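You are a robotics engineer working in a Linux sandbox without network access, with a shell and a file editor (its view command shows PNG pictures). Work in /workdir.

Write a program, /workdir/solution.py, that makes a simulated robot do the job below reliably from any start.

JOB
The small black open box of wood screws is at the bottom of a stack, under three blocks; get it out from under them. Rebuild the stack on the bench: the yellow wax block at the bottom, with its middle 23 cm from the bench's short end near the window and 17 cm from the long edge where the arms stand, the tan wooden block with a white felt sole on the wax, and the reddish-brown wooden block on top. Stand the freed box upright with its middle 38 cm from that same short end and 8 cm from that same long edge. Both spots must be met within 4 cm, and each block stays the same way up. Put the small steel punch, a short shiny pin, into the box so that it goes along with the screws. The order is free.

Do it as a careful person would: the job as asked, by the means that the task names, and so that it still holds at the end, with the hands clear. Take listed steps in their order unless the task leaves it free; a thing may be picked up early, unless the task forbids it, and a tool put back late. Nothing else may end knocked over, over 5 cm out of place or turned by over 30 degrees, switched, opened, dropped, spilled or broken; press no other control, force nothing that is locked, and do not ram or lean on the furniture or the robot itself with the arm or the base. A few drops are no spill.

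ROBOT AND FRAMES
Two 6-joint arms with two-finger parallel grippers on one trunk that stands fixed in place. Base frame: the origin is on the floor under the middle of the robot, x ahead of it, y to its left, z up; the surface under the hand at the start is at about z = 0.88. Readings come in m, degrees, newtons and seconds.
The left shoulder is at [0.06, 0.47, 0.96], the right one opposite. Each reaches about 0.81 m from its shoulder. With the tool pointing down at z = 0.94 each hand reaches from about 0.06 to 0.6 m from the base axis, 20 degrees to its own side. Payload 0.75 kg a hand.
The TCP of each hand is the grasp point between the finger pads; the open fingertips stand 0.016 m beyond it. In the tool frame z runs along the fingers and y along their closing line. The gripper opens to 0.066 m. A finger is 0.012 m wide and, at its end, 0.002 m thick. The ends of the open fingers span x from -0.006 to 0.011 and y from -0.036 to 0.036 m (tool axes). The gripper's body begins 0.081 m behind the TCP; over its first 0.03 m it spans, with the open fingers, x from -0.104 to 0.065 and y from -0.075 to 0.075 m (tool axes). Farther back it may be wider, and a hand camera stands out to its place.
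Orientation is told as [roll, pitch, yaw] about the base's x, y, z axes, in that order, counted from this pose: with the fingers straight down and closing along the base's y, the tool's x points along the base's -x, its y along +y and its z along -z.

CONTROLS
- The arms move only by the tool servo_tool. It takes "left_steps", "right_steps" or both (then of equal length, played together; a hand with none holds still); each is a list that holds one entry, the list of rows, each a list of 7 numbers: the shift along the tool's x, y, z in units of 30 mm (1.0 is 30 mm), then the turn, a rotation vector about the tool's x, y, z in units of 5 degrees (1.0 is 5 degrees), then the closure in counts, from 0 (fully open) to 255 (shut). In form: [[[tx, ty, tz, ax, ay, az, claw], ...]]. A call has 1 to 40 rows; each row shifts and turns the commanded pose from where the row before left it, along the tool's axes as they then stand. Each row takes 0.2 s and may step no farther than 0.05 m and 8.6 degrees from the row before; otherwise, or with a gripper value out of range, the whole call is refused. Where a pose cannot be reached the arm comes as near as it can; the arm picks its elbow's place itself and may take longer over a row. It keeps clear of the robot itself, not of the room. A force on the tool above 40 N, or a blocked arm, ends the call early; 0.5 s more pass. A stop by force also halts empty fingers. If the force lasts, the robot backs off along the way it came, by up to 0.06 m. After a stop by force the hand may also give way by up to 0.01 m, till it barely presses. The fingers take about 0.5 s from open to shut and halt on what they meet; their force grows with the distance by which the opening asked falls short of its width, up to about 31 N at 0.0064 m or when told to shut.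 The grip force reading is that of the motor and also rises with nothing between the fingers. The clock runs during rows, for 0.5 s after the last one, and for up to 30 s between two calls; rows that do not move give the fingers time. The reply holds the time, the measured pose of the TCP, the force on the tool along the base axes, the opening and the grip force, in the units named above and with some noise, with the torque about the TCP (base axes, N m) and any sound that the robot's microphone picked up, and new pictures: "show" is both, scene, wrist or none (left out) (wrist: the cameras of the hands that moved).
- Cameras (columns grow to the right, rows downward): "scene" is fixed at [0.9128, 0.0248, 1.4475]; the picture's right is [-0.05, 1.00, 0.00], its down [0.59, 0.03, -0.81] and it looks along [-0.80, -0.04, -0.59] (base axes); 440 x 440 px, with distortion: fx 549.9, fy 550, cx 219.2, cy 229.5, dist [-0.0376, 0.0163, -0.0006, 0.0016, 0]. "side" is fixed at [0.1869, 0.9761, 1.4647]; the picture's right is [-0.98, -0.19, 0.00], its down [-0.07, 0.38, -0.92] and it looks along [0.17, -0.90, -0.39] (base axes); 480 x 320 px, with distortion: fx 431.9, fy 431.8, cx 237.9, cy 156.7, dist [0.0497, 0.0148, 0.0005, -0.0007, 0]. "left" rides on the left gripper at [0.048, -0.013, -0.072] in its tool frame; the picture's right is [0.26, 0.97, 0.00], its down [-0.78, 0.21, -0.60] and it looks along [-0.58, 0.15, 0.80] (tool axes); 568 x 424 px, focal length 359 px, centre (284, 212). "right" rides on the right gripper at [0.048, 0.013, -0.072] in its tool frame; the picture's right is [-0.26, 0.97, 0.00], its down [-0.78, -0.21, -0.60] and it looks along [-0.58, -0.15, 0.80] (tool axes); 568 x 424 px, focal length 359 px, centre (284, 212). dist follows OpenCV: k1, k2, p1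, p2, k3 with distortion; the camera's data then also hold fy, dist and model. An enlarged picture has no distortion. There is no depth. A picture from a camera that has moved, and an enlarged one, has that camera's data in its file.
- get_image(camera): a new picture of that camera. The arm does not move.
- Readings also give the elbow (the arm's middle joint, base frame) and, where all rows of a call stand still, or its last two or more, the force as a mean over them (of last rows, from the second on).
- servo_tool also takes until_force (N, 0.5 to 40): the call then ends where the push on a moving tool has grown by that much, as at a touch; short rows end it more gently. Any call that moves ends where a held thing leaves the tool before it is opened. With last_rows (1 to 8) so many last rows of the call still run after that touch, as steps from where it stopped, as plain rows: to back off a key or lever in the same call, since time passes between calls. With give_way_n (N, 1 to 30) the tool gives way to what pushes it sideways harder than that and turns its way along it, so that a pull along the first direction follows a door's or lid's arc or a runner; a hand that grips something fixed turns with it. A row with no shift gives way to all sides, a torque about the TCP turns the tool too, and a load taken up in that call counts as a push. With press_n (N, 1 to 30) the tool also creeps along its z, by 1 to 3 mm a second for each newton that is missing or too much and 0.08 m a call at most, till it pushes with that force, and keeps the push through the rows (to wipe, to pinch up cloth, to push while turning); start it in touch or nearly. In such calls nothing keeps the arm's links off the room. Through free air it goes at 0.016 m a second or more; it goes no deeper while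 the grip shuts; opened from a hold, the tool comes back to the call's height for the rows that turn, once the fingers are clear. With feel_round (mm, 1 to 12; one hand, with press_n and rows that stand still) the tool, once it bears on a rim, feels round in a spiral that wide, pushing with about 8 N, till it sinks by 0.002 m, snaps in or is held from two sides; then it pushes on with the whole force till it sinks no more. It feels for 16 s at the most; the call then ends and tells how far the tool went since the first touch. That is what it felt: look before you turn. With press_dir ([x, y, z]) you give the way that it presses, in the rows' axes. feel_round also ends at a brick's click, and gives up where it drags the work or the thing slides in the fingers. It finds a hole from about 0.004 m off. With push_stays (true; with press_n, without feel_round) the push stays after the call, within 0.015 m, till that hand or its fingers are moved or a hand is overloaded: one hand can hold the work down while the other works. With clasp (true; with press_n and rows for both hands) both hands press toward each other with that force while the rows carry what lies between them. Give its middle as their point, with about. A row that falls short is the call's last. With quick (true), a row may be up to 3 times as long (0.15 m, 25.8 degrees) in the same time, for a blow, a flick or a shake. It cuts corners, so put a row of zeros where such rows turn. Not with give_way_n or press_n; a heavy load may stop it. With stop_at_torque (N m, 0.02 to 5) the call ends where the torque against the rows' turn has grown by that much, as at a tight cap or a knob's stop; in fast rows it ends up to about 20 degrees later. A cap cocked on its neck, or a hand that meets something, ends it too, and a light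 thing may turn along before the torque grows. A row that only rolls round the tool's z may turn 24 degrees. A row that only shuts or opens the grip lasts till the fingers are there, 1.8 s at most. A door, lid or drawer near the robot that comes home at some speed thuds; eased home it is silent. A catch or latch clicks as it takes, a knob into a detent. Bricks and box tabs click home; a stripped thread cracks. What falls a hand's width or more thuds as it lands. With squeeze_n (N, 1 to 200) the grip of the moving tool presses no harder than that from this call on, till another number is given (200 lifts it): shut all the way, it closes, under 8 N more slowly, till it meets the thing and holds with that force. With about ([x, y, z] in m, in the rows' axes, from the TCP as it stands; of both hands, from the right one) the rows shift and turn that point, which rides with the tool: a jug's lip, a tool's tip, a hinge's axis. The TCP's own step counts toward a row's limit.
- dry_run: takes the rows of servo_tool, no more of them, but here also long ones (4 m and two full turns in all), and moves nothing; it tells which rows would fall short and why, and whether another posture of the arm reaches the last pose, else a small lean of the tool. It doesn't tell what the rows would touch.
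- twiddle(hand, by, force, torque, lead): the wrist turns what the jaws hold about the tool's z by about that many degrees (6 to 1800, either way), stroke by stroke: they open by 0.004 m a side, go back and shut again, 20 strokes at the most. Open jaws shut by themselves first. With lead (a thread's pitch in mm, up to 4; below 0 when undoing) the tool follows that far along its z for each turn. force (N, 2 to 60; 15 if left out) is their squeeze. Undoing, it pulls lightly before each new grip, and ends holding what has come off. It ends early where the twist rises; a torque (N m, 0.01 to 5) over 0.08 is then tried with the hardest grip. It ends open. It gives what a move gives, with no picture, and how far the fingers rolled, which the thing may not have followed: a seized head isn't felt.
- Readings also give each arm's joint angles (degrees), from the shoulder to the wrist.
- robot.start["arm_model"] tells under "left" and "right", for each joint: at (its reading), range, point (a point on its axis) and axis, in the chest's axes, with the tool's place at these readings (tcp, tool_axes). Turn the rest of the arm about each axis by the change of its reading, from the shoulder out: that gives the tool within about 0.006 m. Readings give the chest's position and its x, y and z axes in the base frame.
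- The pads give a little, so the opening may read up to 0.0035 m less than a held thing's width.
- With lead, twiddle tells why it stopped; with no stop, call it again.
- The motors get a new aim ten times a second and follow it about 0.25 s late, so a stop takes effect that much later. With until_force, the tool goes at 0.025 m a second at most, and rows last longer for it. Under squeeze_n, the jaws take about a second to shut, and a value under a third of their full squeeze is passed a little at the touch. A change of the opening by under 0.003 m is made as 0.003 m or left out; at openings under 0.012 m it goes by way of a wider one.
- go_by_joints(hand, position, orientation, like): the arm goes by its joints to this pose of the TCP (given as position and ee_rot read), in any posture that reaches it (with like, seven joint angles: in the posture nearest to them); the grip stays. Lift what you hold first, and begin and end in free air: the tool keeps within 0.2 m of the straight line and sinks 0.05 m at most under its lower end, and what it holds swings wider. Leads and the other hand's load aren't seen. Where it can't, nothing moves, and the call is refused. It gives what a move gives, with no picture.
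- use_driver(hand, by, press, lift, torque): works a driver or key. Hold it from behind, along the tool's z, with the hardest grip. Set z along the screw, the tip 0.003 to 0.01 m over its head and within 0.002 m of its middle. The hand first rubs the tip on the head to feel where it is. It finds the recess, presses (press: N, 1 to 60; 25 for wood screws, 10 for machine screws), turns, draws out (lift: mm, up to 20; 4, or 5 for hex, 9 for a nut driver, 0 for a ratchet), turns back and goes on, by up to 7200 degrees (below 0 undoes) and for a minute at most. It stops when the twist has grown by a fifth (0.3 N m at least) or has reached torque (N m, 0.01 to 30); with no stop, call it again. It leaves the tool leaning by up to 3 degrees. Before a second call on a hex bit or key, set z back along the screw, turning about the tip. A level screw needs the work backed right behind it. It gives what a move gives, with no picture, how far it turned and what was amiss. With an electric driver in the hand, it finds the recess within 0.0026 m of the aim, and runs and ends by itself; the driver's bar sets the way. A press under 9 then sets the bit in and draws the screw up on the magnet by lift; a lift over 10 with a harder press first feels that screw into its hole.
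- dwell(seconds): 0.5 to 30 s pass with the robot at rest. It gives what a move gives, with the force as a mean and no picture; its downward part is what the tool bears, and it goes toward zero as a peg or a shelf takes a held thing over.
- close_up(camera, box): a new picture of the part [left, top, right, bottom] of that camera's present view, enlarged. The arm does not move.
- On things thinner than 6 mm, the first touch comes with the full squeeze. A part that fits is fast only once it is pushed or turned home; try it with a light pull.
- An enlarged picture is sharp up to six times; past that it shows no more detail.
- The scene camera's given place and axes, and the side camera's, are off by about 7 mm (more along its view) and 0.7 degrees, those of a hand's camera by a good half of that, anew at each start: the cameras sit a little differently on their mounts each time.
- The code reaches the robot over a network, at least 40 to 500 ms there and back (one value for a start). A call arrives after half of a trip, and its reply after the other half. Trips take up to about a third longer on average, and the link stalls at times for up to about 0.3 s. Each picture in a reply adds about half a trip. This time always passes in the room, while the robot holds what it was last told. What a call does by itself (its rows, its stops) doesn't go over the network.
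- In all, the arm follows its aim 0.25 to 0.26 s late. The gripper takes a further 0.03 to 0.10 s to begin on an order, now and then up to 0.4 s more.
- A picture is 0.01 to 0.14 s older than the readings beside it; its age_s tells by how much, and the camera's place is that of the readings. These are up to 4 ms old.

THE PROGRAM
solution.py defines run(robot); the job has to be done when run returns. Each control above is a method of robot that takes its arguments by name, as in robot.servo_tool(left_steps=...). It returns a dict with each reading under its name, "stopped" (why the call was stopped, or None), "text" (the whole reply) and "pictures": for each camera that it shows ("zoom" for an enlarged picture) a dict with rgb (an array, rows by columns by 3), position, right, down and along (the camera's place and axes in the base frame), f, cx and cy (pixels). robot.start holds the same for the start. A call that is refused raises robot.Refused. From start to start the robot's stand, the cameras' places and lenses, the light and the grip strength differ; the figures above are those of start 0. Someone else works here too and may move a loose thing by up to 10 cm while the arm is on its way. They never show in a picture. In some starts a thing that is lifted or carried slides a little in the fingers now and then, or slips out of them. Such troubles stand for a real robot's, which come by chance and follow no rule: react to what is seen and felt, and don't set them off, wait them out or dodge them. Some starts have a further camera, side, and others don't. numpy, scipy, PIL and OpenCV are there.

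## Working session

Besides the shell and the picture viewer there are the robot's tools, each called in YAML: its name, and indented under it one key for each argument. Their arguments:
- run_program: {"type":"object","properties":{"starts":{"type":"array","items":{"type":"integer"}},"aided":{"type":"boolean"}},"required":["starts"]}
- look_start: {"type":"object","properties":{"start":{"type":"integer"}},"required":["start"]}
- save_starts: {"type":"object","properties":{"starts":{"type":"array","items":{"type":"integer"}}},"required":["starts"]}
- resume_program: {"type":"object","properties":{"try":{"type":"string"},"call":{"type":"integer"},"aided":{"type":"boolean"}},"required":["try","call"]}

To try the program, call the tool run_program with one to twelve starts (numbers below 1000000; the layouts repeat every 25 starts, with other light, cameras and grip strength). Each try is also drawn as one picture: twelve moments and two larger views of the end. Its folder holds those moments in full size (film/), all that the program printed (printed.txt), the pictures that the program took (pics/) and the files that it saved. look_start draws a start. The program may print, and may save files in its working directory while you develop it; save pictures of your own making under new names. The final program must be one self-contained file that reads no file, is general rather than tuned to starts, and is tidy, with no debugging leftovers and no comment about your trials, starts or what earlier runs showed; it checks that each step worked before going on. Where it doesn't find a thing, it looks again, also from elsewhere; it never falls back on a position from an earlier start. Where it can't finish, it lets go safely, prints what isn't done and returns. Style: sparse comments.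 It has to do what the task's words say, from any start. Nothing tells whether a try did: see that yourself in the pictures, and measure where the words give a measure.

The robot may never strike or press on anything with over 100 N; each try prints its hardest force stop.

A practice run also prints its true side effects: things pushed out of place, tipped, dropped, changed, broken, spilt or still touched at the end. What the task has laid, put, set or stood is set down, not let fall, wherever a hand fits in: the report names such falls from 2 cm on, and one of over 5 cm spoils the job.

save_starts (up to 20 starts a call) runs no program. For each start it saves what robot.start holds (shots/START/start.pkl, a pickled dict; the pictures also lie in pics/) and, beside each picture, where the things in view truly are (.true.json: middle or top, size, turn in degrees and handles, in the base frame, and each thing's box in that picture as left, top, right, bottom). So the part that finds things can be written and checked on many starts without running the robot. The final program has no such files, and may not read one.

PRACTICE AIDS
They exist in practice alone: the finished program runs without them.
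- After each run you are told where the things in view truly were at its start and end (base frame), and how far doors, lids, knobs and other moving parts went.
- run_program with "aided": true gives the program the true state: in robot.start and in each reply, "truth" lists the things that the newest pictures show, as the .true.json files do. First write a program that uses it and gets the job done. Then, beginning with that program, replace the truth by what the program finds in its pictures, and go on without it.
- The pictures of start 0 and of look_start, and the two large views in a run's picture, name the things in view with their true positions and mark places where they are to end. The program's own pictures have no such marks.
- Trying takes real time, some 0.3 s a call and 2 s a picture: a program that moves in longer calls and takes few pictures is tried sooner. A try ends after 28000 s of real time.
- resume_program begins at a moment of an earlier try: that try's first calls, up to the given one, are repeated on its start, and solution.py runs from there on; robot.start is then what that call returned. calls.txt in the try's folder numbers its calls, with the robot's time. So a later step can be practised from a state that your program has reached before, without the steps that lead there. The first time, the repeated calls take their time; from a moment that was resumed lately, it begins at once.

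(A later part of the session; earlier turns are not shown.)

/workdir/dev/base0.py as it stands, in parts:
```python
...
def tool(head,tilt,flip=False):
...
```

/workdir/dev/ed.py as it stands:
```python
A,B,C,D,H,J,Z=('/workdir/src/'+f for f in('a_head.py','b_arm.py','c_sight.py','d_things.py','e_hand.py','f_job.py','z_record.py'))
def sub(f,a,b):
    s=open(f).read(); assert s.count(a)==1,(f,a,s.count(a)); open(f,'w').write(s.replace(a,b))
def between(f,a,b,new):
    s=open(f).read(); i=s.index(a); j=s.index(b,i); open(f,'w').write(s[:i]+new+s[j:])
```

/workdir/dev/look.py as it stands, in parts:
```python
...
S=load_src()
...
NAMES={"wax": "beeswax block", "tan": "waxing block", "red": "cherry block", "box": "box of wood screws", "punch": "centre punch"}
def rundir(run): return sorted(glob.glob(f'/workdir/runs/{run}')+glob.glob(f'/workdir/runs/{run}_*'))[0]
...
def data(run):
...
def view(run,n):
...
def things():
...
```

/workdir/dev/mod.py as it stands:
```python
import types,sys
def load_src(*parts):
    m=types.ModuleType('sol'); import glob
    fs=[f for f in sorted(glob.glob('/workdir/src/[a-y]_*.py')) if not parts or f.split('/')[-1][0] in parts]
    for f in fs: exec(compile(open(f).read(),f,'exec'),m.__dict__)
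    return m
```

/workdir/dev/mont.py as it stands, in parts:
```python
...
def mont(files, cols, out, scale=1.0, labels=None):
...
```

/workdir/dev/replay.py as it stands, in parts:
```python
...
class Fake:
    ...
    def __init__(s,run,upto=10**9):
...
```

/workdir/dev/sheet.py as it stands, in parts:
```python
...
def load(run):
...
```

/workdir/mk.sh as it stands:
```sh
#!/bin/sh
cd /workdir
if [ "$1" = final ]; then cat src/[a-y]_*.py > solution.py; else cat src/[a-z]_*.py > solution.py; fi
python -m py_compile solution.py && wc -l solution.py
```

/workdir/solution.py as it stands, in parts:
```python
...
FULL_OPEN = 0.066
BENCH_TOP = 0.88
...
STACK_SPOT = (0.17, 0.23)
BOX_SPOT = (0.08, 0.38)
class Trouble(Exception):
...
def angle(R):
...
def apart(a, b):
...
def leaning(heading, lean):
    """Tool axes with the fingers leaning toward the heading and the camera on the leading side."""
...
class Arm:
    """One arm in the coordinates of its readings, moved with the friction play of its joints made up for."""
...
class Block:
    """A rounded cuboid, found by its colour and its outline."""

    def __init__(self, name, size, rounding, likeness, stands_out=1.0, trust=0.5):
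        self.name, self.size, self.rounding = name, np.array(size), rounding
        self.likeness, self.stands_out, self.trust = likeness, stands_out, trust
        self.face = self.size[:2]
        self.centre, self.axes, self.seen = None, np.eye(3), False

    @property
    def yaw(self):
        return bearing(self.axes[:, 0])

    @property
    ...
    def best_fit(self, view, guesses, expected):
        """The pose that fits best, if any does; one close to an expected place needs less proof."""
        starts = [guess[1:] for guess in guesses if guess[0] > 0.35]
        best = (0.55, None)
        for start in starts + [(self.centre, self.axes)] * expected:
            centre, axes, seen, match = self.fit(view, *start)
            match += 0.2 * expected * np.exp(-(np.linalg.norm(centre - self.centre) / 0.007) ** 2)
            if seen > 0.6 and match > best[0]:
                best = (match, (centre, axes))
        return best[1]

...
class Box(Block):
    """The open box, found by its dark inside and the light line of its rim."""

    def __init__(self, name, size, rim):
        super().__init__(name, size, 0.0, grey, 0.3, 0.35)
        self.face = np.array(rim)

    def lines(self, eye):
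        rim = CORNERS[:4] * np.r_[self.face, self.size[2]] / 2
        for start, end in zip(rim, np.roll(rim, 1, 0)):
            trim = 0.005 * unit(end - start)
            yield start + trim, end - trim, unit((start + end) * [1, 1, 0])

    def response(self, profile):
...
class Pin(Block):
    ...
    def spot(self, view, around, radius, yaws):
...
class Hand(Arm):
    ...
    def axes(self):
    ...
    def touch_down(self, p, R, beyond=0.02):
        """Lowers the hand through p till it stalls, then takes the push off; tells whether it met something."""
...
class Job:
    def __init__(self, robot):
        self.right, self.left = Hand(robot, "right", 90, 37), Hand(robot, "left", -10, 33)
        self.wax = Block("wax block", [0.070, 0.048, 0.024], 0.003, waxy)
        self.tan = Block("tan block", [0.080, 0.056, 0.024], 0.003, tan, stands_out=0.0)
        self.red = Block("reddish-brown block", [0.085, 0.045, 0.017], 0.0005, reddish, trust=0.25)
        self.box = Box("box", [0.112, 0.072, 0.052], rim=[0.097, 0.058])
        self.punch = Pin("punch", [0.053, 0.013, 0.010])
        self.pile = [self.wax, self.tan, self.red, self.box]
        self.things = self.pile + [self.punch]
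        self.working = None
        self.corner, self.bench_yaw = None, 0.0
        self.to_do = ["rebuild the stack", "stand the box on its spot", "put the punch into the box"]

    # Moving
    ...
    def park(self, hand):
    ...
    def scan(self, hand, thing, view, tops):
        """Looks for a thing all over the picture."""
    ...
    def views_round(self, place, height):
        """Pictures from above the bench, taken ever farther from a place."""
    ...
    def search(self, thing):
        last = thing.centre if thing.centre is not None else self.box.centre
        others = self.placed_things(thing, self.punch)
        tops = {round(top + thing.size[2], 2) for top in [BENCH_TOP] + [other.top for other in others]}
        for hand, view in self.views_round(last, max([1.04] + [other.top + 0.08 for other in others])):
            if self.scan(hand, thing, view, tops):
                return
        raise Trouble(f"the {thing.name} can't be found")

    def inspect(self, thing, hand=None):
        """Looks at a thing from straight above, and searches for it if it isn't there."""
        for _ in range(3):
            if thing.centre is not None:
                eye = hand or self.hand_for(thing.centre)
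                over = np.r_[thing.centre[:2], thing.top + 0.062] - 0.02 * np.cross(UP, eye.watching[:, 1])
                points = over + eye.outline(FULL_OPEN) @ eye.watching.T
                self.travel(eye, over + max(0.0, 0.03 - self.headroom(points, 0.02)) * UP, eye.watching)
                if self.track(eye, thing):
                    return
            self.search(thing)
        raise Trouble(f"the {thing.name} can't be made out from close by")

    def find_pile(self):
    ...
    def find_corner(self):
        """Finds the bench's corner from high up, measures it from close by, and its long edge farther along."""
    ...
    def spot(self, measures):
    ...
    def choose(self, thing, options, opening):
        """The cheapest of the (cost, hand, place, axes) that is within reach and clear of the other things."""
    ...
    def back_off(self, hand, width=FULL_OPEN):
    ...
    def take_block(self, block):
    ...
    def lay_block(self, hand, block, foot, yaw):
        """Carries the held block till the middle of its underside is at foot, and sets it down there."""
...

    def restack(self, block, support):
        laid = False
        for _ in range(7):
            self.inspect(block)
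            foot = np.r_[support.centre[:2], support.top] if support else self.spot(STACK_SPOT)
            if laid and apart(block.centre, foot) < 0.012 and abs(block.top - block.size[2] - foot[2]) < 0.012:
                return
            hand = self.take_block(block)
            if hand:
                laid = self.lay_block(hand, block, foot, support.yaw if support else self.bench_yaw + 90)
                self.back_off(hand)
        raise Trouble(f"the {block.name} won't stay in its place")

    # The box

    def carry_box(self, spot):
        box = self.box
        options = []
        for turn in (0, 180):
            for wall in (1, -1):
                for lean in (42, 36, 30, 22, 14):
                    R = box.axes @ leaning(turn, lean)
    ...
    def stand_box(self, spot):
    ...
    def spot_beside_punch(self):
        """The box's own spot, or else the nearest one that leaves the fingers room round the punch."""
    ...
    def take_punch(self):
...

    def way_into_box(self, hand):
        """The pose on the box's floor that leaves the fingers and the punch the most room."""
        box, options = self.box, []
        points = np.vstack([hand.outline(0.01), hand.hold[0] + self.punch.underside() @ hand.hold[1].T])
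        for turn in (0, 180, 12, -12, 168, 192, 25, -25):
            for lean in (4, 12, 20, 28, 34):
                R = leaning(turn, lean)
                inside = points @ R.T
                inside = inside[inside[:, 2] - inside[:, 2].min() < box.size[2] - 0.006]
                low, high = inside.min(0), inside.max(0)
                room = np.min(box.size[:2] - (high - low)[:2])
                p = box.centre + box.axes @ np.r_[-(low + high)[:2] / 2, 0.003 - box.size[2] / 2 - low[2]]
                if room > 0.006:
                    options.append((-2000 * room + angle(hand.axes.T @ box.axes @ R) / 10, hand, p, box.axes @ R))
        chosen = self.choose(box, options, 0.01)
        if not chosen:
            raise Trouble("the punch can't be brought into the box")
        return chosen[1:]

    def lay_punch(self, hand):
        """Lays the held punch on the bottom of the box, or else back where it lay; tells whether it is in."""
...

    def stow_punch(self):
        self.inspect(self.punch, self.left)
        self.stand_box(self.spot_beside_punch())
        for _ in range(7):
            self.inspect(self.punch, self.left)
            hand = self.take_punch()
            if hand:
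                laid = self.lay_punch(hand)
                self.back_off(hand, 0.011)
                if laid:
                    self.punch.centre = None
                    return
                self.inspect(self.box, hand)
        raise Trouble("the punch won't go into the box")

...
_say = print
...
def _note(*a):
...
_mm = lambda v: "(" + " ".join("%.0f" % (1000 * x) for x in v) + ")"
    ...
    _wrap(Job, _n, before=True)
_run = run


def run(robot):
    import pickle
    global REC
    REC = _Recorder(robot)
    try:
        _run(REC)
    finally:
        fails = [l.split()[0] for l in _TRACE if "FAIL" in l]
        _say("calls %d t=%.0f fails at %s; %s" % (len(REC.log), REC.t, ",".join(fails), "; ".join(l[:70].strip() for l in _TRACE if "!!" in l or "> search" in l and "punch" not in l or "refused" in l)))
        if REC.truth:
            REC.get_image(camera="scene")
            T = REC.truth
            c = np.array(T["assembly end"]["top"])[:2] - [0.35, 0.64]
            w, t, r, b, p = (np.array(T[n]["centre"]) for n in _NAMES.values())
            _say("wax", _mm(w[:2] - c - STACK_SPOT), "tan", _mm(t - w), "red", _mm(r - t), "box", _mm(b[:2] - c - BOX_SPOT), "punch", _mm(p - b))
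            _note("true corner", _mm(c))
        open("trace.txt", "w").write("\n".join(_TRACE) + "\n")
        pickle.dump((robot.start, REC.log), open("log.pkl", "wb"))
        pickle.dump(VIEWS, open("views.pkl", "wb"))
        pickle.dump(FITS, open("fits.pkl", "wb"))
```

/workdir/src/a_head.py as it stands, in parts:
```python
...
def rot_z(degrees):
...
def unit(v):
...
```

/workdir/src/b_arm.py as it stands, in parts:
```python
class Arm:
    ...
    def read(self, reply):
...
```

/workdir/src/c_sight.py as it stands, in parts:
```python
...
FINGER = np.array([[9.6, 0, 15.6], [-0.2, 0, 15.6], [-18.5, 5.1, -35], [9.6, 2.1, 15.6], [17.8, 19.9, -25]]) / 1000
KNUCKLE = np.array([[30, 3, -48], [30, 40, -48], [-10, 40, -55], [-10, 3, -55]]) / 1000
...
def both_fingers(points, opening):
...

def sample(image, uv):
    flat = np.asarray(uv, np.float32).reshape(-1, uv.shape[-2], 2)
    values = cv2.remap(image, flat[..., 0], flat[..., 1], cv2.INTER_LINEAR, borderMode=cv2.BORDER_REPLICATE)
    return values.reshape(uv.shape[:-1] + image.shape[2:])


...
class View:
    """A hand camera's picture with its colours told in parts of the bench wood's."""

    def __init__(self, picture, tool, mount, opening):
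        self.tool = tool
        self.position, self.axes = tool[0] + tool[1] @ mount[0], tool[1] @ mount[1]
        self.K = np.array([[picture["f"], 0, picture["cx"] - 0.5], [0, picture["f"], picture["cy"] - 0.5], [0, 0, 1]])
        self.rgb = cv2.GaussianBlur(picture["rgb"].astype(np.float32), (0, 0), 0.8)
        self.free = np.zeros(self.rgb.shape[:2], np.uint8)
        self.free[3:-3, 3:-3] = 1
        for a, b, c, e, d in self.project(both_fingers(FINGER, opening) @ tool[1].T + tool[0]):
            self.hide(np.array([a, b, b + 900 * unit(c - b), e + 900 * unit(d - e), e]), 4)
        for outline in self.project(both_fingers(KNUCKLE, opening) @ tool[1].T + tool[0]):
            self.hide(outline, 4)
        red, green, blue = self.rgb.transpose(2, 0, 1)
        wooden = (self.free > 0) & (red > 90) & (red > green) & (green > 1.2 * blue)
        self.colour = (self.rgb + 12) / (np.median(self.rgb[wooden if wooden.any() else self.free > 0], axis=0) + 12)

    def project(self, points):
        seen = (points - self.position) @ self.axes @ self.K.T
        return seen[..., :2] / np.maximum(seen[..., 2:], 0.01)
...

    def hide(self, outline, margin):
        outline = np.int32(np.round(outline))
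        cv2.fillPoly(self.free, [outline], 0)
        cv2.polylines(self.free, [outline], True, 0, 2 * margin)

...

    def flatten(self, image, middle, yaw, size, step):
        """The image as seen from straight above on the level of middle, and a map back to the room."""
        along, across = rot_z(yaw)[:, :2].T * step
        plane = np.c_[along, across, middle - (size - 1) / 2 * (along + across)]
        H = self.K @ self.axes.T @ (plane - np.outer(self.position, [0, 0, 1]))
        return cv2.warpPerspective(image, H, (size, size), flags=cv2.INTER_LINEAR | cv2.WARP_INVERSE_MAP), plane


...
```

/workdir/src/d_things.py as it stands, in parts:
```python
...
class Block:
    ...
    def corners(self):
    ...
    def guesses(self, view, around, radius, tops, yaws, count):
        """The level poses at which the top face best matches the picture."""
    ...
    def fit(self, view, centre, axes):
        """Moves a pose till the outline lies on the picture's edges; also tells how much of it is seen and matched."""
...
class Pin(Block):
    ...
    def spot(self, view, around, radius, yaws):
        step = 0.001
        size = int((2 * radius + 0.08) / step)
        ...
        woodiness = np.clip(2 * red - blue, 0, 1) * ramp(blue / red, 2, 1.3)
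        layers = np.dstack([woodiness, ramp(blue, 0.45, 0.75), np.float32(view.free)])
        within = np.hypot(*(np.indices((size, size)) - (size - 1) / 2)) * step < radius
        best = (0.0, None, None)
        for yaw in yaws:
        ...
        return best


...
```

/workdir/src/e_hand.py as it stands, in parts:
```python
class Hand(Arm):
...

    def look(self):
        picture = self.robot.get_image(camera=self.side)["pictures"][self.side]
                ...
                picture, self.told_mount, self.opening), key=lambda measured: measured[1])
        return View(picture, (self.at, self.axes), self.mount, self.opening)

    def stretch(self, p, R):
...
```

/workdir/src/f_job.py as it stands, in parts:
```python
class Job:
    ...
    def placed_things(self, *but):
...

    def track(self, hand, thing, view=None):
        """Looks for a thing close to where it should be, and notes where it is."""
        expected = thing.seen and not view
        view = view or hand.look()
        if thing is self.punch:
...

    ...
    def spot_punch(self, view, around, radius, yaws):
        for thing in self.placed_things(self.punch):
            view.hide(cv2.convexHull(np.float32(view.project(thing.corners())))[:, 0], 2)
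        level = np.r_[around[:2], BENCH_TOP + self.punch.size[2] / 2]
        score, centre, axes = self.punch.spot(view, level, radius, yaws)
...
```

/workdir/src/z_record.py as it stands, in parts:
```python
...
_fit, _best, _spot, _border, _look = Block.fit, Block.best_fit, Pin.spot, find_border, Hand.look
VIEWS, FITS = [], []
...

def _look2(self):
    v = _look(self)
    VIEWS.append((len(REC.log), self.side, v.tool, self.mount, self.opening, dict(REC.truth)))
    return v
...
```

```bash
cd /workdir; ./mk.sh; grep "grasp box\|!!\|touch_down\|> stand" runs/018_start23/trace.txt | cut -c1-70 | tail -18; grep -h "FAIL" runs/01[1-8]_*/trace.txt -H | cut -c6-150
```

```text
1280 solution.py
99   touch_down  True (-1 1 -2) open 44.1
122 t=350 > stand_box 
132   grasp box True 2.7 at (480 12 921)
   !![135 t=367.8] stopped in row 2 (left hand): the force on the tool
   !![136 t=369.6] stopped in row 6 (left hand): the force on the tool
   !![137 t=373.0] stopped in row 15 (left hand): the force on the too
140   touch_down  True (1 -1 -1) open 2.7
153   grasp box True 2.7 at (476 9 923)
   !![156 t=420.1] stopped in row 9 (left hand): the force on the tool
161   touch_down  True (1 -1 1) open 2.7
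173   grasp box True 2.7 at (428 9 921)
   !![177 t=471.4] stopped in row 5 (left hand): the force on the tool
181   touch_down  True (1 -2 -2) open 2.7
191   grasp box True 2.7 at (381 17 924)
199   touch_down  True (2 -1 1) open 2.7
216   touch_down  True (1 -2 -2) open 21.6
228   touch_down  True (3 -2 1) open 4.8
232 t=590 > stand_box 
011_start18/trace.txt:108   track punch l FAIL (352 152 885) yaw 0 q 0.01 tw [ 0.1 -0.3  0. ] err (88 -12 0) 0 tilt 86
011_start23/trace.txt:31   track wax block r FAIL (444 -159 911) yaw 92 q 0.41 (0.33, 0.79) tw [-3.8 -1.1  0. ] tilt 0 err (8 -1 7) -4 tilt 1
012_start21/trace.txt:86   track punch l FAIL (400 101 885) yaw 0 q 0.07 tw [-1.1  0.   0. ] err (62 43 0) -13 tilt 86
012_start23/trace.txt:38   track wax block r FAIL (440 -160 909) yaw 91 q 0.40 (0.31, 0.78) tw [-3.8 -1.2  0. ] tilt 0 err (8 -1 7) -4 tilt 1
012_start29/trace.txt:118   track punch l FAIL (362 149 885) yaw 0 q 0.14 tw [ 3.3 -0.9  0. ] err (47 35 0) -17 tilt 86
012_start29/trace.txt:120   track punch l FAIL (362 149 885) yaw 0 q 0.15 tw [ 3.3 -0.9  0. ] err (47 35 0) -17 tilt 86
012_start30/trace.txt:67   track reddish-brown block r FAIL (478 -14 941) yaw -90 q 0.00 (0.0, 0.88) tw [0.6 1.9 0. ] err (-2 6 1) -0 tilt 0
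012_start33/trace.txt:89   track punch l FAIL (354 104 885) yaw 0 q 0.07 tw [-0.1  1.4  0. ] err (73 -10 0) 2 tilt 86
013_start23/trace.txt:23   track wax block r FAIL (442 -159 909) yaw 91 q 0.41 (0.3, 0.77) tw [-3.4 -0.9  0. ] tilt 1 err (10 -1 7) -5 tilt 1
014_start23/trace.txt:24   track wax block r FAIL (443 -158 909) yaw 91 q 0.33 (0.27, 0.77) tw [-3.5 -1.5  0. ] tilt 0 err (8 -1 7) -4 tilt 1
014_start30/trace.txt:85   track box l FAIL (479 -15 904) yaw 0 q 0.79 (0.5, 0.99) tw [0. 0. 0.] err (-1 5 -2) 0 tilt 0
015_start23/trace.txt:23   track wax block r FAIL (442 -160 908) yaw 91 q 0.45 (0.34, 0.79) tw [-3.5 -1.   0. ] tilt 0 err (9 -2 7) -5 tilt 1
017_start23/trace.txt:27   track wax block r FAIL (443 -161 909) yaw 91 q 0.36 (0.28, 0.77) tw [-3.6 -1.1  0. ] tilt 1 err (9 -1 7) -4 tilt 1
017_start30/trace.txt:87   track punch l FAIL (405 113 885) yaw 0 q 0.01 tw [1.4 0.1 0. ] err (84 -34 0) 31 tilt 86
018_start23/trace.txt:37   track wax block r FAIL (443 -158 909) yaw 92 q 0.35 (0.26, 0.85) tw [-3.6 -1.   0. ] tilt 0 err (5 -1 7) -3 tilt 2
```

```bash
cd /workdir/dev; python - <<'EOF'
from look import *
ims=[];lab=[]
for r,n in (('012_start30',67),('017_start23',27),('014_start30',85)):
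    v,im,t=view(r,n); ims.append(im); lab.append(f'{r} {n}')
for r,n,f in (('012_start30',67,S.reddish),('017_start23',27,S.waxy),('014_start30',85,S.grey)):
    v,im,t=view(r,n); ims.append(cv2.cvtColor(np.uint8(255*f(v.colour)*(0.4+0.6*v.free)),cv2.COLOR_GRAY2BGR)); lab.append('')
    print(r,((v.rgb+12)/v.colour)[0,0]-12)
mont(ims,3,'o.png',0.8,lab)
EOF
sed -n '/^6[0-9] /p' ../runs/012_start30/trace.txt | cut -c1-150
```

```text
012_start30 [153.016  99.134  64.375]
017_start23 [188.032 149.148  72.532]
014_start30 [202.887 165.242 103.222]
61   track reddish-brown block r ok (479 -13 942) yaw -90 q 0.82 (0.76, 1.0) tw [1.  1.7 0. ] err (-1 7 2) -0 tilt 0
65   track reddish-brown block r ok (478 -14 941) yaw -90 q 0.85 (0.79, 1.0) tw [0.6 1.9 0. ] err (-2 6 1) -0 tilt 0
65   align reddish-brown block True h=0.032 at (479 -18 988) lean 35
67   track reddish-brown block r FAIL (478 -14 941) yaw -90 q 0.00 (0.0, 0.88) tw [0.6 1.9 0. ] err (-2 6 1) -0 tilt 0
67   align reddish-brown block False h=0.000 at (475 -19 942) lean 35
```

View /workdir/dev/o.png

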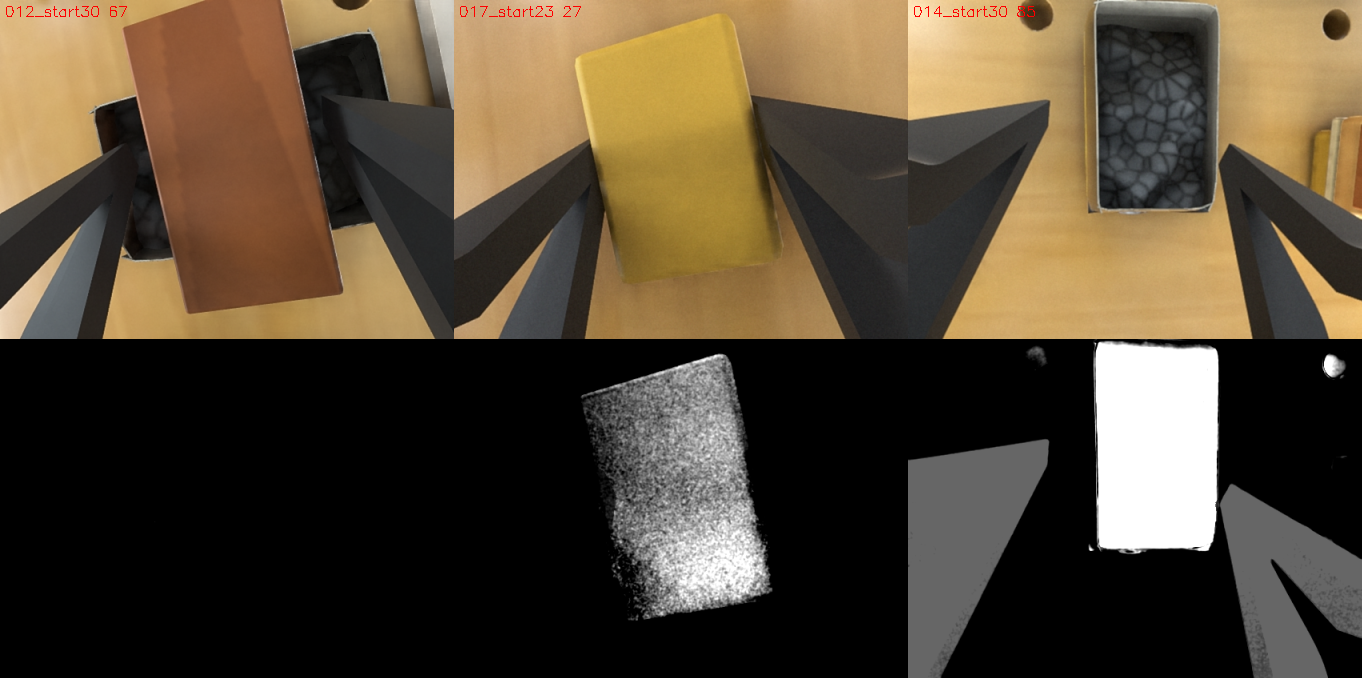

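```bash
cd /workdir/dev; cat replay.py | head -50; cat mod.py; python - <<'EOF'
from ed import *
sub(C,"def __init__(self, picture, tool, mount, opening):\n        self.tool = tool\n","def __init__(self, picture, tool, mount, opening, things=()):\n")
between(C,"        self.free = np.zeros","        self.colour =","""        self.free = np.zeros(self.rgb.shape[:2], np.uint8)
        self.free[3:-3, 3:-3] = 1
        for a, b, c, e, d in self.project(both_fingers(FINGER, opening) @ tool[1].T + tool[0]):
            blot(self.free, [a, b, b + 900 * unit(c - b), e + 900 * unit(d - e), e], 4)
        for outline in self.project(both_fingers(KNUCKLE, opening) @ tool[1].T + tool[0]):
            blot(self.free, outline, 4)
        self.bare = self.free.copy()
        for thing in things:
            blot(self.bare, cv2.convexHull(np.float32(self.project(thing.corners())))[:, 0], 2)
        red, green, blue = self.rgb.transpose(2, 0, 1)
        wooden = (self.bare > 0) & (red > 90) & (red > green) & (green > 1.2 * blue)
""")
between(C,"    def hide(self","    def flatten","")
sub(C,"def sample(image","""def blot(mask, outline, margin):
    outline = np.int32(np.round(outline))
    cv2.fillPoly(mask, [outline], 0)
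    cv2.polylines(mask, [outline], True, 0, 2 * margin)


def sample(image""")
sub(D,"np.float32(view.free)])\n        within","np.float32(view.bare)])\n        within")
sub(H,"    def look(self):","    def look(self, things):")
sub(H,"self.mount, self.opening)\n","self.mount, self.opening, things)\n")
sub(J,"""        for thing in self.placed_things(self.punch):
            view.hide(cv2.convexHull(np.float32(view.project(thing.corners())))[:, 0], 2)
""","")
s=open(J).read().replace("hand.look()","self.look(hand)"); open(J,'w').write(s)
sub(J,"""    def track(self, hand""","""    def look(self, hand):
        return hand.look(self.placed_things(self.punch))

    def track(self, hand""")
sub(Z,"""def _look2(self):
    v = _look(self)
    VIEWS.append((len(REC.log), self.side, v.tool, self.mount, self.opening, dict(REC.truth)))""","""def _look2(self, things):
    v = _look(self, things)
    VIEWS.append((len(REC.log), self.side, (self.at, self.axes), self.mount, self.opening, dict(REC.truth), [t.corners() for t in things]))""")
EOF
grep -n "\.tool\|shows\|hide" ../src/[a-y]*.py
```

```text
import sys,pickle,glob,types,numpy as np
np.set_printoptions(precision=3,suppress=True,linewidth=190)
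class Stop(BaseException): pass
class Fake:
    class Refused(Exception): pass
    def __init__(s,run,upto=10**9):
        s.start,s.log=pickle.load(open(glob.glob(f'/workdir/runs/{run}*/log.pkl')[0],'rb')); s.n=0; s.upto=upto
    def __getattr__(s,name):
        def call(**k):
            if s.n>=min(s.upto,len(s.log)): raise Stop()
            n,kk,r=s.log[s.n]; s.n+=1
            if n!=name: print('diverged at',s.n,n,name); raise Stop()
            if 'refused' in r: raise s.Refused(r['refused'])
            return r
        return call
def replay(run,upto=10**9,own=True):
    if own:
        src=open(glob.glob(f'/workdir/runs/{run}*/solution.py')[0]).read()
        src=src.split('_say = print')[0]
    else:
        src=''.join(open(f).read() for f in sorted(glob.glob('/workdir/src/[a-y]_*.py')))
    M=types.ModuleType('sol'); exec(compile(src,'sol','exec'),M.__dict__)
    F=Fake(run,upto); J=M.Job(F)
    try: J.do()
    except (Stop,M.Trouble) as e: print('stop',F.n,repr(e))
    return M,J,F
import types,sys
def load_src(*parts):
    m=types.ModuleType('sol'); import glob
    fs=[f for f in sorted(glob.glob('/workdir/src/[a-y]_*.py')) if not parts or f.split('/')[-1][0] in parts]
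    for f in fs: exec(compile(open(f).read(),f,'exec'),m.__dict__)
    return m
../src/d_things.py:186:        """Puts its place right by the dark patch that shows beyond shut fingers; tells whether that is there."""
```

```bash
cd /workdir/dev; cat > refit.py <<'EOF'
from look import *
import sys
from multiprocessing import Pool
def one(run):
    cv2.setNumThreads(1)
    (st,L),V,_=data(run); out=[]
    F={f[0]:f for f in pickle.load(open(rundir(run)+'/fits.pkl','rb')) if f[1]!='glimpse'}
    for n,(_,name,c,A,seen,exp,res) in F.items():
        T=things(); th=[t for t in T.values() if t.name==name][0]
        _,side,tool,mount,op,truth=V[n][:6]
        for k,t in T.items():
            if NAMES[k] in truth: t.centre,t.axes=np.array(truth[NAMES[k]]['centre']),S.rot_z(truth[NAMES[k]]['yaw'])
        th.centre,th.axes,th.seen=c,A,seen
        v=S.View(L[n-1][2]['pictures'][side],tool,mount,op,[t for k,t in T.items() if t.centre is not None and k!='punch'])
        turns=np.arange(-12,13,4) if seen else np.arange(-90,90,5)
        g=th.guesses(v,c,0.03,th.top+np.arange(-0.015,0.016,0.005),th.yaw+turns,4)
        fits=[th.fit(v,*x[1:]) for x in g if x[0]>0.35]+([th.fit(v,c,A)] if seen else [])
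        b=max(fits,key=lambda f:f[3]) if fits else (c,A,0,0)
        out.append((run,n,name[:3],side[0],op<0.06,g[0][0],b[3],b[2],np.linalg.norm(b[0]-res[0])*1000 if res else -1))
    return out
if __name__=='__main__':
    runs=sorted({d.split('/')[-1] for a in sys.argv[1:] for d in glob.glob(f'/workdir/runs/{a}*') if glob.glob(d+'/fits.pkl')})
    R=sum(Pool(2).map(one,runs),[])
    for key in sorted({r[2:5] for r in R}):
        a=np.array([r[5:] for r in R if r[2:5]==key])
        print(key,len(a),'guess',np.percentile(a[:,0],[0,5,50]).round(2),'match',np.percentile(a[:,1],[0,5,50]).round(2),'moved',np.percentile(a[:,3],[50,95,100]).round(1))
    for r in R:
        if r[6]<0.55 or r[8]>3 or r[8]<0: print(*[round(float(x),2) if isinstance(x,(float,np.floating)) else x for x in r])
EOF
time python refit.py 011 012 017
```

```text
('box', 'l', False) 97 guess [0.68 0.71 0.84] match [0.53 0.59 0.65] moved [0.  2.2 5.2]
('box', 'r', False) 23 guess [0.66 0.71 0.73] match [0.58 0.61 0.74] moved [0.  0.2 0.4]
('red', 'r', False) 87 guess [0.74 0.76 0.82] match [0.64 0.7  0.75] moved [0.  0.2 1.4]
('red', 'r', True) 19 guess [0.68 0.68 0.74] match [0.67 0.68 0.76] moved [0.  0.3 0.3]
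('tan', 'r', False) 81 guess [0.65 0.68 0.75] match [0.56 0.61 0.76] moved [0.  1.6 1.8]
('tan', 'r', True) 19 guess [0.61 0.62 0.65] match [0.42 0.58 0.66] moved [0.  1.1 1.2]
('wax', 'r', False) 134 guess [0.52 0.61 0.84] match [0.68 0.71 0.82] moved [ 0.   0.3 12.5]
('wax', 'r', True) 19 guess [0.63 0.64 0.66] match [0.61 0.64 0.7 ] moved [0.  0.2 0.2]
011_start17 138 box l False 0.82 0.53 1.0 0.03
011_start23 31 wax r True 0.64 0.69 0.79 -1
011_start23 49 tan r True 0.65 0.42 0.79 1.16
011_start28 5 wax r False 0.85 0.84 1.0 5.66
011_start28 126 box l False 0.84 0.58 1.0 5.17
012_start23 38 wax r True 0.65 0.7 0.79 -1
012_start29 145 box l False 0.85 0.64 1.0 3.65
012_start29 174 box l False 0.84 0.63 1.0 4.0
012_start29 176 box l False 0.71 0.64 0.76 4.07
012_start30 67 red r False 0.77 0.78 0.89 -1
012_start34 3 wax r False 0.6 0.77 0.73 12.49
017_start23 27 wax r True 0.66 0.68 0.77 -1
real	1m39.470s
user	3m14.466s
sys	0m0.865s
```

```bash
cd /workdir/dev; python - <<'EOF'
from ed import *
sub(D,'''    """A rounded cuboid, found by its colour and its outline."""

''','''    """A rounded cuboid, found by its colour and its outline."""

    PROOF = 0.55

''')
sub(D,"best = (0.55, None)","best = (self.PROOF, None)")
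sub(D,'''the light line of its rim."""

''','''the light line of its rim."""

    PROOF = 0.47

''')
between(J,"    def restack(self","    # The box","""    def restack(self, level, laid=False):
        block, support = self.pile[level], self.pile[level - 1] if level else None
        for attempt in range(7):
            self.inspect(block)
            if support and (attempt or laid) and apart(block.centre, support.centre) > 0.07:
                self.restack(level - 1, laid=True)
            foot = np.r_[support.centre[:2], support.top] if support else self.spot(STACK_SPOT)
            if laid and apart(block.centre, foot) < 0.012 and abs(block.top - block.size[2] - foot[2]) < 0.012:
                return
            hand = self.take_block(block)
            if hand:
                laid = self.lay_block(hand, block, foot, support.yaw if support else self.bench_yaw + 90)
                self.back_off(hand)
        raise Trouble(f"the {block.name} won't stay in its place")

""")
between(J,"    def way_into_box","    def stow_punch","""    def way_into_box(self, hand, points):
        \"\"\"The pose on the box's floor that leaves these points of the tool the most room.\"\"\"
        box, options = self.box, []
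        for turn in (0, 180, 12, -12, 168, 192, 25, -25, 90, -90):
            for lean in (4, 12, 20, 28, 34):
                R = leaning(turn, lean)
                inside = points @ R.T
                inside = inside[inside[:, 2] - inside[:, 2].min() < box.size[2] - 0.006]
                low, high = inside.min(0), inside.max(0)
                room = np.min(box.size[:2] - (high - low)[:2])
                p = box.centre + box.axes @ np.r_[-(low + high)[:2] / 2, 0.003 - box.size[2] / 2 - low[2]]
                if room > 0.006:
                    options.append((-2000 * room + angle(hand.axes.T @ box.axes @ R) / 10, hand, p, box.axes @ R))
        chosen = self.choose(box, options, 0.01)
        if not chosen:
            raise Trouble("the punch can't be brought into the box")
        return chosen[1:]

@@LAY@@""")
EOF
git -C /workdir status 2>/dev/null | head -1; grep -n "way_into_box" -A0 ../runs/017_start23/solution.py; grep "glimpse\|grasp punch\|touch_down" ../runs/017_start{23,30,32}/trace.txt | tail -12 | cut -c9-110; python calls.py 017_start23 134 148
```

```text
1053:    def way_into_box(self, hand):
--
1075:        p, R = self.way_into_box(hand)
017_start30/trace.txt:136   touch_down  True (1 -1 -1) open 22.4
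017_start30/trace.txt:137   grasp punch True 4.6 at (324 156 896)
017_start30/trace.txt:140   glimpse True (-1 2 0)
017_start30/trace.txt:147   touch_down  True (2 -4 1) open 4.6
017_start32/trace.txt:28   touch_down  True (-0 1 -0) open 47.3
017_start32/trace.txt:47   touch_down  True (1 2 -1) open 55.1
017_start32/trace.txt:66   touch_down  True (1 1 -1) open 44.1
017_start32/trace.txt:103   touch_down  True (1 -1 -2) open 2.6
017_start32/trace.txt:119   touch_down  True (1 -1 -1) open 20.9
017_start32/trace.txt:120   grasp punch True 4.9 at (359 148 896)
017_start32/trace.txt:123   glimpse True (-1 -1 0)
017_start32/trace.txt:129   touch_down  True (1 -1 1) open 4.6Traceback (most recent call last):
  File "/workdir/dev/calls.py", line 1, in <module>
    from look import *
  File "/workdir/dev/look.py", line 5, in <module>
    S=load_src()
  File "/workdir/dev/mod.py", line 5, in load_src
    for f in fs: exec(compile(open(f).read(),f,'exec'),m.__dict__)
                      ~~~~~~~^^^^^^^^^^^^^^^^^^^^^^^^^
  File "/workdir/src/f_job.py", line 420
    @@LAY@@    def stow_punch(self):
     ^
SyntaxError: invalid syntax
```

```bash
cd /workdir/dev; python - <<'EOF'
from ed import *
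old=open('/workdir/runs/017_start23/solution.py').read()
keep=old[old.index("    def way_into_box"):old.index("    def stow_punch")].replace("hand.look()","self.look(hand)")
between(J,"    def way_into_box","    def stow_punch",keep)
s=open(J).read()
s=s[:s.index("    def stow_punch")]+'''    def fell_into_box(self):
        """Whether the punch was lost over the box and is nowhere on the bench; inside, the screws hide it."""
        over = np.all(abs((self.punch.centre - self.box.centre) @ self.box.axes)[:2] < self.box.size[:2] / 2 + 0.02)
        self.punch.centre[2] = BENCH_TOP
        return over and not self.search(self.punch)

    def stow_punch(self):
        self.inspect(self.punch, self.left)
        self.stand_box(self.spot_beside_punch())
        for _ in range(7):
            self.inspect(self.punch, self.left)
            hand = self.take_punch()
            if hand:
                laid = self.lay_punch(hand)
                self.back_off(hand, 0.012)
                if laid or self.fell_into_box():
                    self.punch.centre = None
                    return
                self.inspect(self.box, hand)
        raise Trouble("the punch won't go into the box")

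    # The whole job

    def rebuild_stack(self):
        self.find_pile()
        self.find_corner()
        for level in range(3):
            self.restack(level)

    def clear_hands(self):
        hand = self.working
        if hand and hand.load:
            hand.touch_down(hand.at, hand.axes, 0.15)
            self.back_off(hand, hand.opening + 0.01)
        if hand:
            self.park(hand)

    def attempt(self, task, *steps):
        """Takes the steps of a task; if one fails, says so and lets go of what is held."""
        try:
            for step in steps:
                step()
            return True
        except Exception as trouble:
            print(f"Not done: {task} ({trouble}).")
        if self.clear_hands not in steps:
            self.attempt("clear the hands", self.clear_hands)
        return False


def run(robot):
    job = Job(robot)
    if job.attempt("rebuild the stack, free the box and put the punch into it", job.rebuild_stack):
        job.attempt("put the punch into the box", job.match_hands, job.stow_punch)
        job.attempt("stand the box on its spot", lambda: job.stand_box(job.spot(BOX_SPOT)))
        job.attempt("keep the stack in its place", lambda: job.restack(2, laid=True))
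        job.attempt("clear the hands", job.clear_hands)
'''
open(J,'w').write(s)
sub(J,"""        self.to_do = ["rebuild the stack", "stand the box on its spot", "put the punch into the box"]
""","")
sub(J,"""        for hand, view in self.views_round(last, max([1.04] + [other.top + 0.08 for other in others])):
            if self.scan(hand, thing, view, tops):
                return
        raise Trouble(f"the {thing.name} can't be found")
""","""        height = max([1.04] + [other.top + 0.08 for other in others])
        return any(self.scan(hand, thing, view, tops) for hand, view in self.views_round(last, height))
""")
sub(J,"""            self.search(thing)
""","""            if not self.search(thing):
                raise Trouble(f"the {thing.name} can't be found")
""")
sub(Z,'''_run = run
''','''_run = run
_DROP = None


def _inject(rec, job_hands):
    """dev only: opens the fingers part way along a carry, to try the recoveries"""
    import random
    rnd = random.Random(int(rec.start["pictures"]["right"]["rgb"].sum()) + _DROP[2])
    name, part = rnd.choice(_DROP[0]), rnd.uniform(*_DROP[1])
    _say("inject", name, round(part, 2))
    play, done = Arm.play, []

    def play2(self, rows, **options):
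        if not done and getattr(self, "load", None) and self.load.name.startswith(name):
            a = np.array(rows)
            way = np.cumsum(np.linalg.norm((a[:, :3] @ self.R.T)[:, :2], axis=1)) * 0.03
            if way[-1] > 0.07:
                done.append(1)
                k = int(np.searchsorted(way, part * way[-1]))
                claw = int(255 * (1 - (self.opening + 0.012) / FULL_OPEN)) if self.opening < 0.05 else 0
                rows = [list(r) for r in rows[:k + 2]]
                for r in rows[k:]:
                    r[6] = claw
                play(self, rows + [[0] * 6 + [claw]])
                play(self, [[0] * 6 + [255]] * 3)
                self.aim = (self.p, self.R)
                _note(len(rec.log), "  dropped at", _mm(self.at), "open %.1f" % (1000 * self.opening))
                return False
        return play(self, rows, **options)
    Arm.play = play2
''')
sub(Z,"""    try:
        _run(REC)""","""    if _DROP:
        _inject(REC, None)
    try:
        _run(REC)""")
sub(Z,'''"> search" in l and "punch" not in l''','''"> search" in l and "punch" not in l or "dropped" in l''')
EOF
cd ..; ./mk.sh; sed -i 's/^_DROP = None/_DROP = (["wax", "tan", "red"], (0.15, 0.95), 0)/' solution.py
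```

```text
1328 solution.py
```

run_program:
  starts: [0,1,2,3,4,5]
  aided: true

```text
start 0: the program ran to its end; ended at 202 s after 88 calls; force stops 0; side effects: wax pad tipped; picture: runs/019_start0/film.png
truly, at the start (base frame, m): beeswax block middle [0.48, 0.03, 0.985], turned -90.0 degrees; assembly end top [0.625, 0.295, 0.88], turned -90.0 degrees; waxing block middle [0.48, 0.03, 0.961], turned -90.0 degrees; cherry block middle [0.48, 0.03, 0.94], turned -90.0 degrees; box of wood screws middle [0.48, 0.03, 0.906], turned 0.0 degrees; centre punch middle [0.404, 0.15, 0.885], turned -90.0 degrees; near stile middle [0.59, 0.008, 0.885], turned 180.0 degrees
truly, at the end (base frame, m): beeswax block middle [0.449, -0.125, 0.892], turned -91.0 degrees; assembly end top [0.625, 0.295, 0.88], turned -90.0 degrees; waxing block middle [0.487, -0.07, 0.92], turned 97.0 degrees; cherry block middle [0.48, 0.03, 0.94], turned -90.0 degrees; box of wood screws middle [0.48, 0.03, 0.906], turned 0.0 degrees; centre punch middle [0.404, 0.15, 0.885], turned -90.0 degrees; back panel insert middle [0.655, 0.415, 0.9], turned -1.0 degrees
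inject tan 0.44
Not done: rebuild the stack, free the box and put the punch into it (the tan block can't be made out from close by).
calls 87 t=201 fails at 54,56,56,56,58,58,58,60,60,60,62,62,64,66,66,66,68,68,68,70,70,70,72,72,72,77,77,77,79,79,79,82,82,84; 50   dropped at (460 -56 985) open 0.0; 54 t=99 > search tan block; 64 t=128 > search tan block; 84 t=190 > search tan block
wax (4 -10) tan (38 55 28) red (-7 100 20) box (125 -5) punch (-76 120 -21)

start 1: the program ran to its end; ended at 272 s after 153 calls; force stops 0; side effects: none; picture: runs/019_start1/film.png
truly, at the start (base frame, m): beeswax block middle [0.43, 0.03, 0.985], turned -90.0 degrees; assembly end top [0.575, 0.295, 0.88], turned -90.0 degrees; waxing block middle [0.43, 0.03, 0.961], turned -90.0 degrees; cherry block middle [0.43, 0.03, 0.94], turned -90.0 degrees; box of wood screws middle [0.43, 0.03, 0.906], turned 0.0 degrees; centre punch middle [0.354, 0.15, 0.885], turned -90.0 degrees; near stile middle [0.54, 0.008, 0.885], turned 180.0 degrees
truly, at the end (base frame, m): beeswax block middle [0.399, -0.115, 0.892], turned -94.0 degrees; assembly end top [0.575, 0.295, 0.88], turned -90.0 degrees; waxing block middle [0.401, -0.114, 0.916], turned -94.0 degrees; cherry block middle [0.402, -0.114, 0.936], turned -94.0 degrees; box of wood screws middle [0.298, 0.027, 0.906], turned -1.0 degrees; centre punch middle [0.295, 0.023, 0.888], turned -93.0 degrees; back panel insert middle [0.605, 0.415, 0.9], turned -1.0 degrees; drying sticker middle [0.535, 0.515, 0.889], turned -90.0 degrees; back panel insert middle [0.621, 0.403, 0.903], turned 2.0 degrees; near stile middle [0.54, 0.008, 0.885], turned 180.0 degrees
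inject red 0.86
calls 152 t=271 fails at 67; 63   dropped at (401 -119 968) open 0.0; 67 t=120 > search reddish-brown block
wax (4 0) tan (2 1 24) red (1 0 20) box (-7 -8) punch (-3 -4 -18)

start 2: the program ran to its end; ended at 207 s after 97 calls; force stops 0; side effects: cherry block tipped; picture: runs/019_start2/film.png
truly, at the start (base frame, m): beeswax block middle [0.43, -0.02, 0.985], turned -90.0 degrees; assembly end top [0.575, 0.245, 0.88], turned -90.0 degrees; waxing block middle [0.43, -0.02, 0.961], turned -90.0 degrees; cherry block middle [0.43, -0.02, 0.94], turned -90.0 degrees; box of wood screws middle [0.43, -0.02, 0.906], turned 0.0 degrees; centre punch middle [0.354, 0.1, 0.885], turned -90.0 degrees; near stile middle [0.54, -0.042, 0.885], turned 180.0 degrees
truly, at the end (base frame, m): beeswax block middle [0.396, -0.172, 0.892], turned -94.0 degrees; assembly end top [0.575, 0.245, 0.88], turned -90.0 degrees; waxing block middle [0.397, -0.173, 0.916], turned -94.0 degrees; cherry block middle [0.392, -0.09, 0.916], turned -51.0 degrees; box of wood screws middle [0.43, -0.02, 0.906], turned 0.0 degrees; centre punch middle [0.354, 0.1, 0.885], turned -90.0 degrees; drying sticker middle [0.535, 0.465, 0.889], turned -90.0 degrees; back panel insert middle [0.605, 0.365, 0.9], turned -1.0 degrees; back panel insert middle [0.621, 0.353, 0.903], turned 2.0 degrees; near stile middle [0.54, -0.042, 0.885], turned 180.0 degrees
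inject red 0.48
Not done: rebuild the stack, free the box and put the punch into it (the reddish-brown block can't be found).
calls 96 t=207 fails at 62,64,64,64,66,66,66,68,68,68,70,70,70,72,72,72,74,74,74,76,76,76,78,78,78,80,80,80,85,85,85,87,87,87,89,89,89,91,91,91,93,93,93,95,95,95; 58   dropped at (407 -120 964) open 0.0; 62 t=102 > search reddish-brown block
wax (1 -7) tan (1 -1 24) red (-5 83 0) box (125 -5) punch (-76 120 -21)

start 3: the program ran to its end; ended at 221 s after 115 calls; force stops 0; side effects: cherry block tipped; picture: runs/019_start3/film.png
truly, at the start (base frame, m): beeswax block middle [0.48, 0.03, 0.985], turned -90.0 degrees; assembly end top [0.625, 0.295, 0.88], turned -90.0 degrees; waxing block middle [0.48, 0.03, 0.961], turned -90.0 degrees; cherry block middle [0.48, 0.03, 0.94], turned -90.0 degrees; box of wood screws middle [0.48, 0.03, 0.906], turned 0.0 degrees; centre punch middle [0.404, 0.15, 0.885], turned -90.0 degrees; near stile middle [0.59, 0.008, 0.885], turned 180.0 degrees
truly, at the end (base frame, m): beeswax block middle [0.448, -0.13, 0.892], turned -91.0 degrees; assembly end top [0.625, 0.295, 0.88], turned -90.0 degrees; waxing block middle [0.45, -0.129, 0.916], turned -92.0 degrees; cherry block middle [0.449, -0.033, 0.915], turned 90.0 degrees; box of wood screws middle [0.48, 0.03, 0.906], turned 0.0 degrees; centre punch middle [0.404, 0.15, 0.885], turned -90.0 degrees; drying sticker middle [0.585, 0.515, 0.889], turned -90.0 degrees; back panel insert middle [0.655, 0.415, 0.9], turned -1.0 degrees; back panel insert middle [0.671, 0.403, 0.903], turned 2.0 degrees
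inject red 0.8
Not done: rebuild the stack, free the box and put the punch into it (the reddish-brown block can't be found).
calls 114 t=220 fails at 80,82,82,82,84,84,84,86,86,86,88,88,88,90,90,90,92,92,92,94,94,94,96,96,96,98,98,98,103,103,103,105,105,105,107,107,107,109,109,109,111,111,111,113,113,113; 76   dropped at (449 -117 966) open 0.4; 80 t=119 > search reddish-brown block
wax (3 -15) tan (2 1 24) red (-1 96 -1) box (125 -5) punch (-76 120 -21)

start 4: the program ran to its end; ended at 305 s after 160 calls; force stops 0; side effects: wax block was dropped, not set down; beeswax block was let fall 7 cm into its place; picture: runs/019_start4/film.png
truly, at the start (base frame, m): beeswax block middle [0.43, 0.03, 0.985], turned -90.0 degrees; assembly end top [0.575, 0.295, 0.88], turned -90.0 degrees; waxing block middle [0.43, 0.03, 0.961], turned -90.0 degrees; cherry block middle [0.43, 0.03, 0.94], turned -90.0 degrees; box of wood screws middle [0.43, 0.03, 0.906], turned 0.0 degrees; centre punch middle [0.354, 0.15, 0.885], turned -90.0 degrees; near stile middle [0.54, 0.008, 0.885], turned 180.0 degrees; back panel insert middle [0.605, 0.415, 0.9], turned -1.0 degrees; back panel insert middle [0.621, 0.403, 0.903], turned 2.0 degrees
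truly, at the end (base frame, m): beeswax block middle [0.387, -0.102, 0.892], turned -88.0 degrees; assembly end top [0.575, 0.295, 0.88], turned -90.0 degrees; waxing block middle [0.384, -0.099, 0.916], turned -88.0 degrees; cherry block middle [0.385, -0.097, 0.936], turned -87.0 degrees; box of wood screws middle [0.298, 0.049, 0.906], turned 0.0 degrees; centre punch middle [0.296, 0.047, 0.888], turned -92.0 degrees; back panel insert middle [0.605, 0.415, 0.9], turned -1.0 degrees; drying sticker middle [0.535, 0.515, 0.889], turned -90.0 degrees; back panel insert middle [0.621, 0.403, 0.903], turned 2.0 degrees; near stile middle [0.54, 0.008, 0.885], turned 180.0 degrees
inject wax 0.75
calls 159 t=304 fails at ; 27   dropped at (401 -90 930) open 0.8
wax (-8 13) tan (-3 3 24) red (1 2 20) box (-7 14) punch (-2 -2 -18)

start 5: the program ran to its end; ended at 414 s after 212 calls; force stops 0; side effects: none; picture: runs/019_start5/film.png
truly, at the start (base frame, m): beeswax block middle [0.48, -0.02, 0.985], turned -90.0 degrees; assembly end top [0.625, 0.245, 0.88], turned -90.0 degrees; waxing block middle [0.48, -0.02, 0.961], turned -90.0 degrees; cherry block middle [0.48, -0.02, 0.94], turned -90.0 degrees; box of wood screws middle [0.48, -0.02, 0.906], turned 0.0 degrees; centre punch middle [0.404, 0.1, 0.885], turned -90.0 degrees; near stile middle [0.59, -0.042, 0.885], turned 180.0 degrees
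truly, at the end (base frame, m): beeswax block middle [0.45, -0.174, 0.892], turned -91.0 degrees; assembly end top [0.625, 0.245, 0.88], turned -90.0 degrees; waxing block middle [0.453, -0.172, 0.916], turned -92.0 degrees; cherry block middle [0.456, -0.171, 0.936], turned -92.0 degrees; box of wood screws middle [0.365, -0.036, 0.906], turned -4.0 degrees; centre punch middle [0.37, -0.042, 0.888], turned -105.0 degrees; drying sticker middle [0.585, 0.465, 0.889], turned -90.0 degrees; back panel insert middle [0.655, 0.365, 0.9], turned -1.0 degrees; back panel insert middle [0.671, 0.353, 0.903], turned 2.0 degrees; near stile middle [0.59, -0.042, 0.885], turned 180.0 degrees
inject wax 0.16
calls 211 t=413 fails at 3,3,3,3,3,3,3,3,3; 33   dropped at (473 -61 1015) open 0.0
wax (5 -9) tan (3 2 24) red (3 1 20) box (10 -21) punch (5 -6 -18)
```

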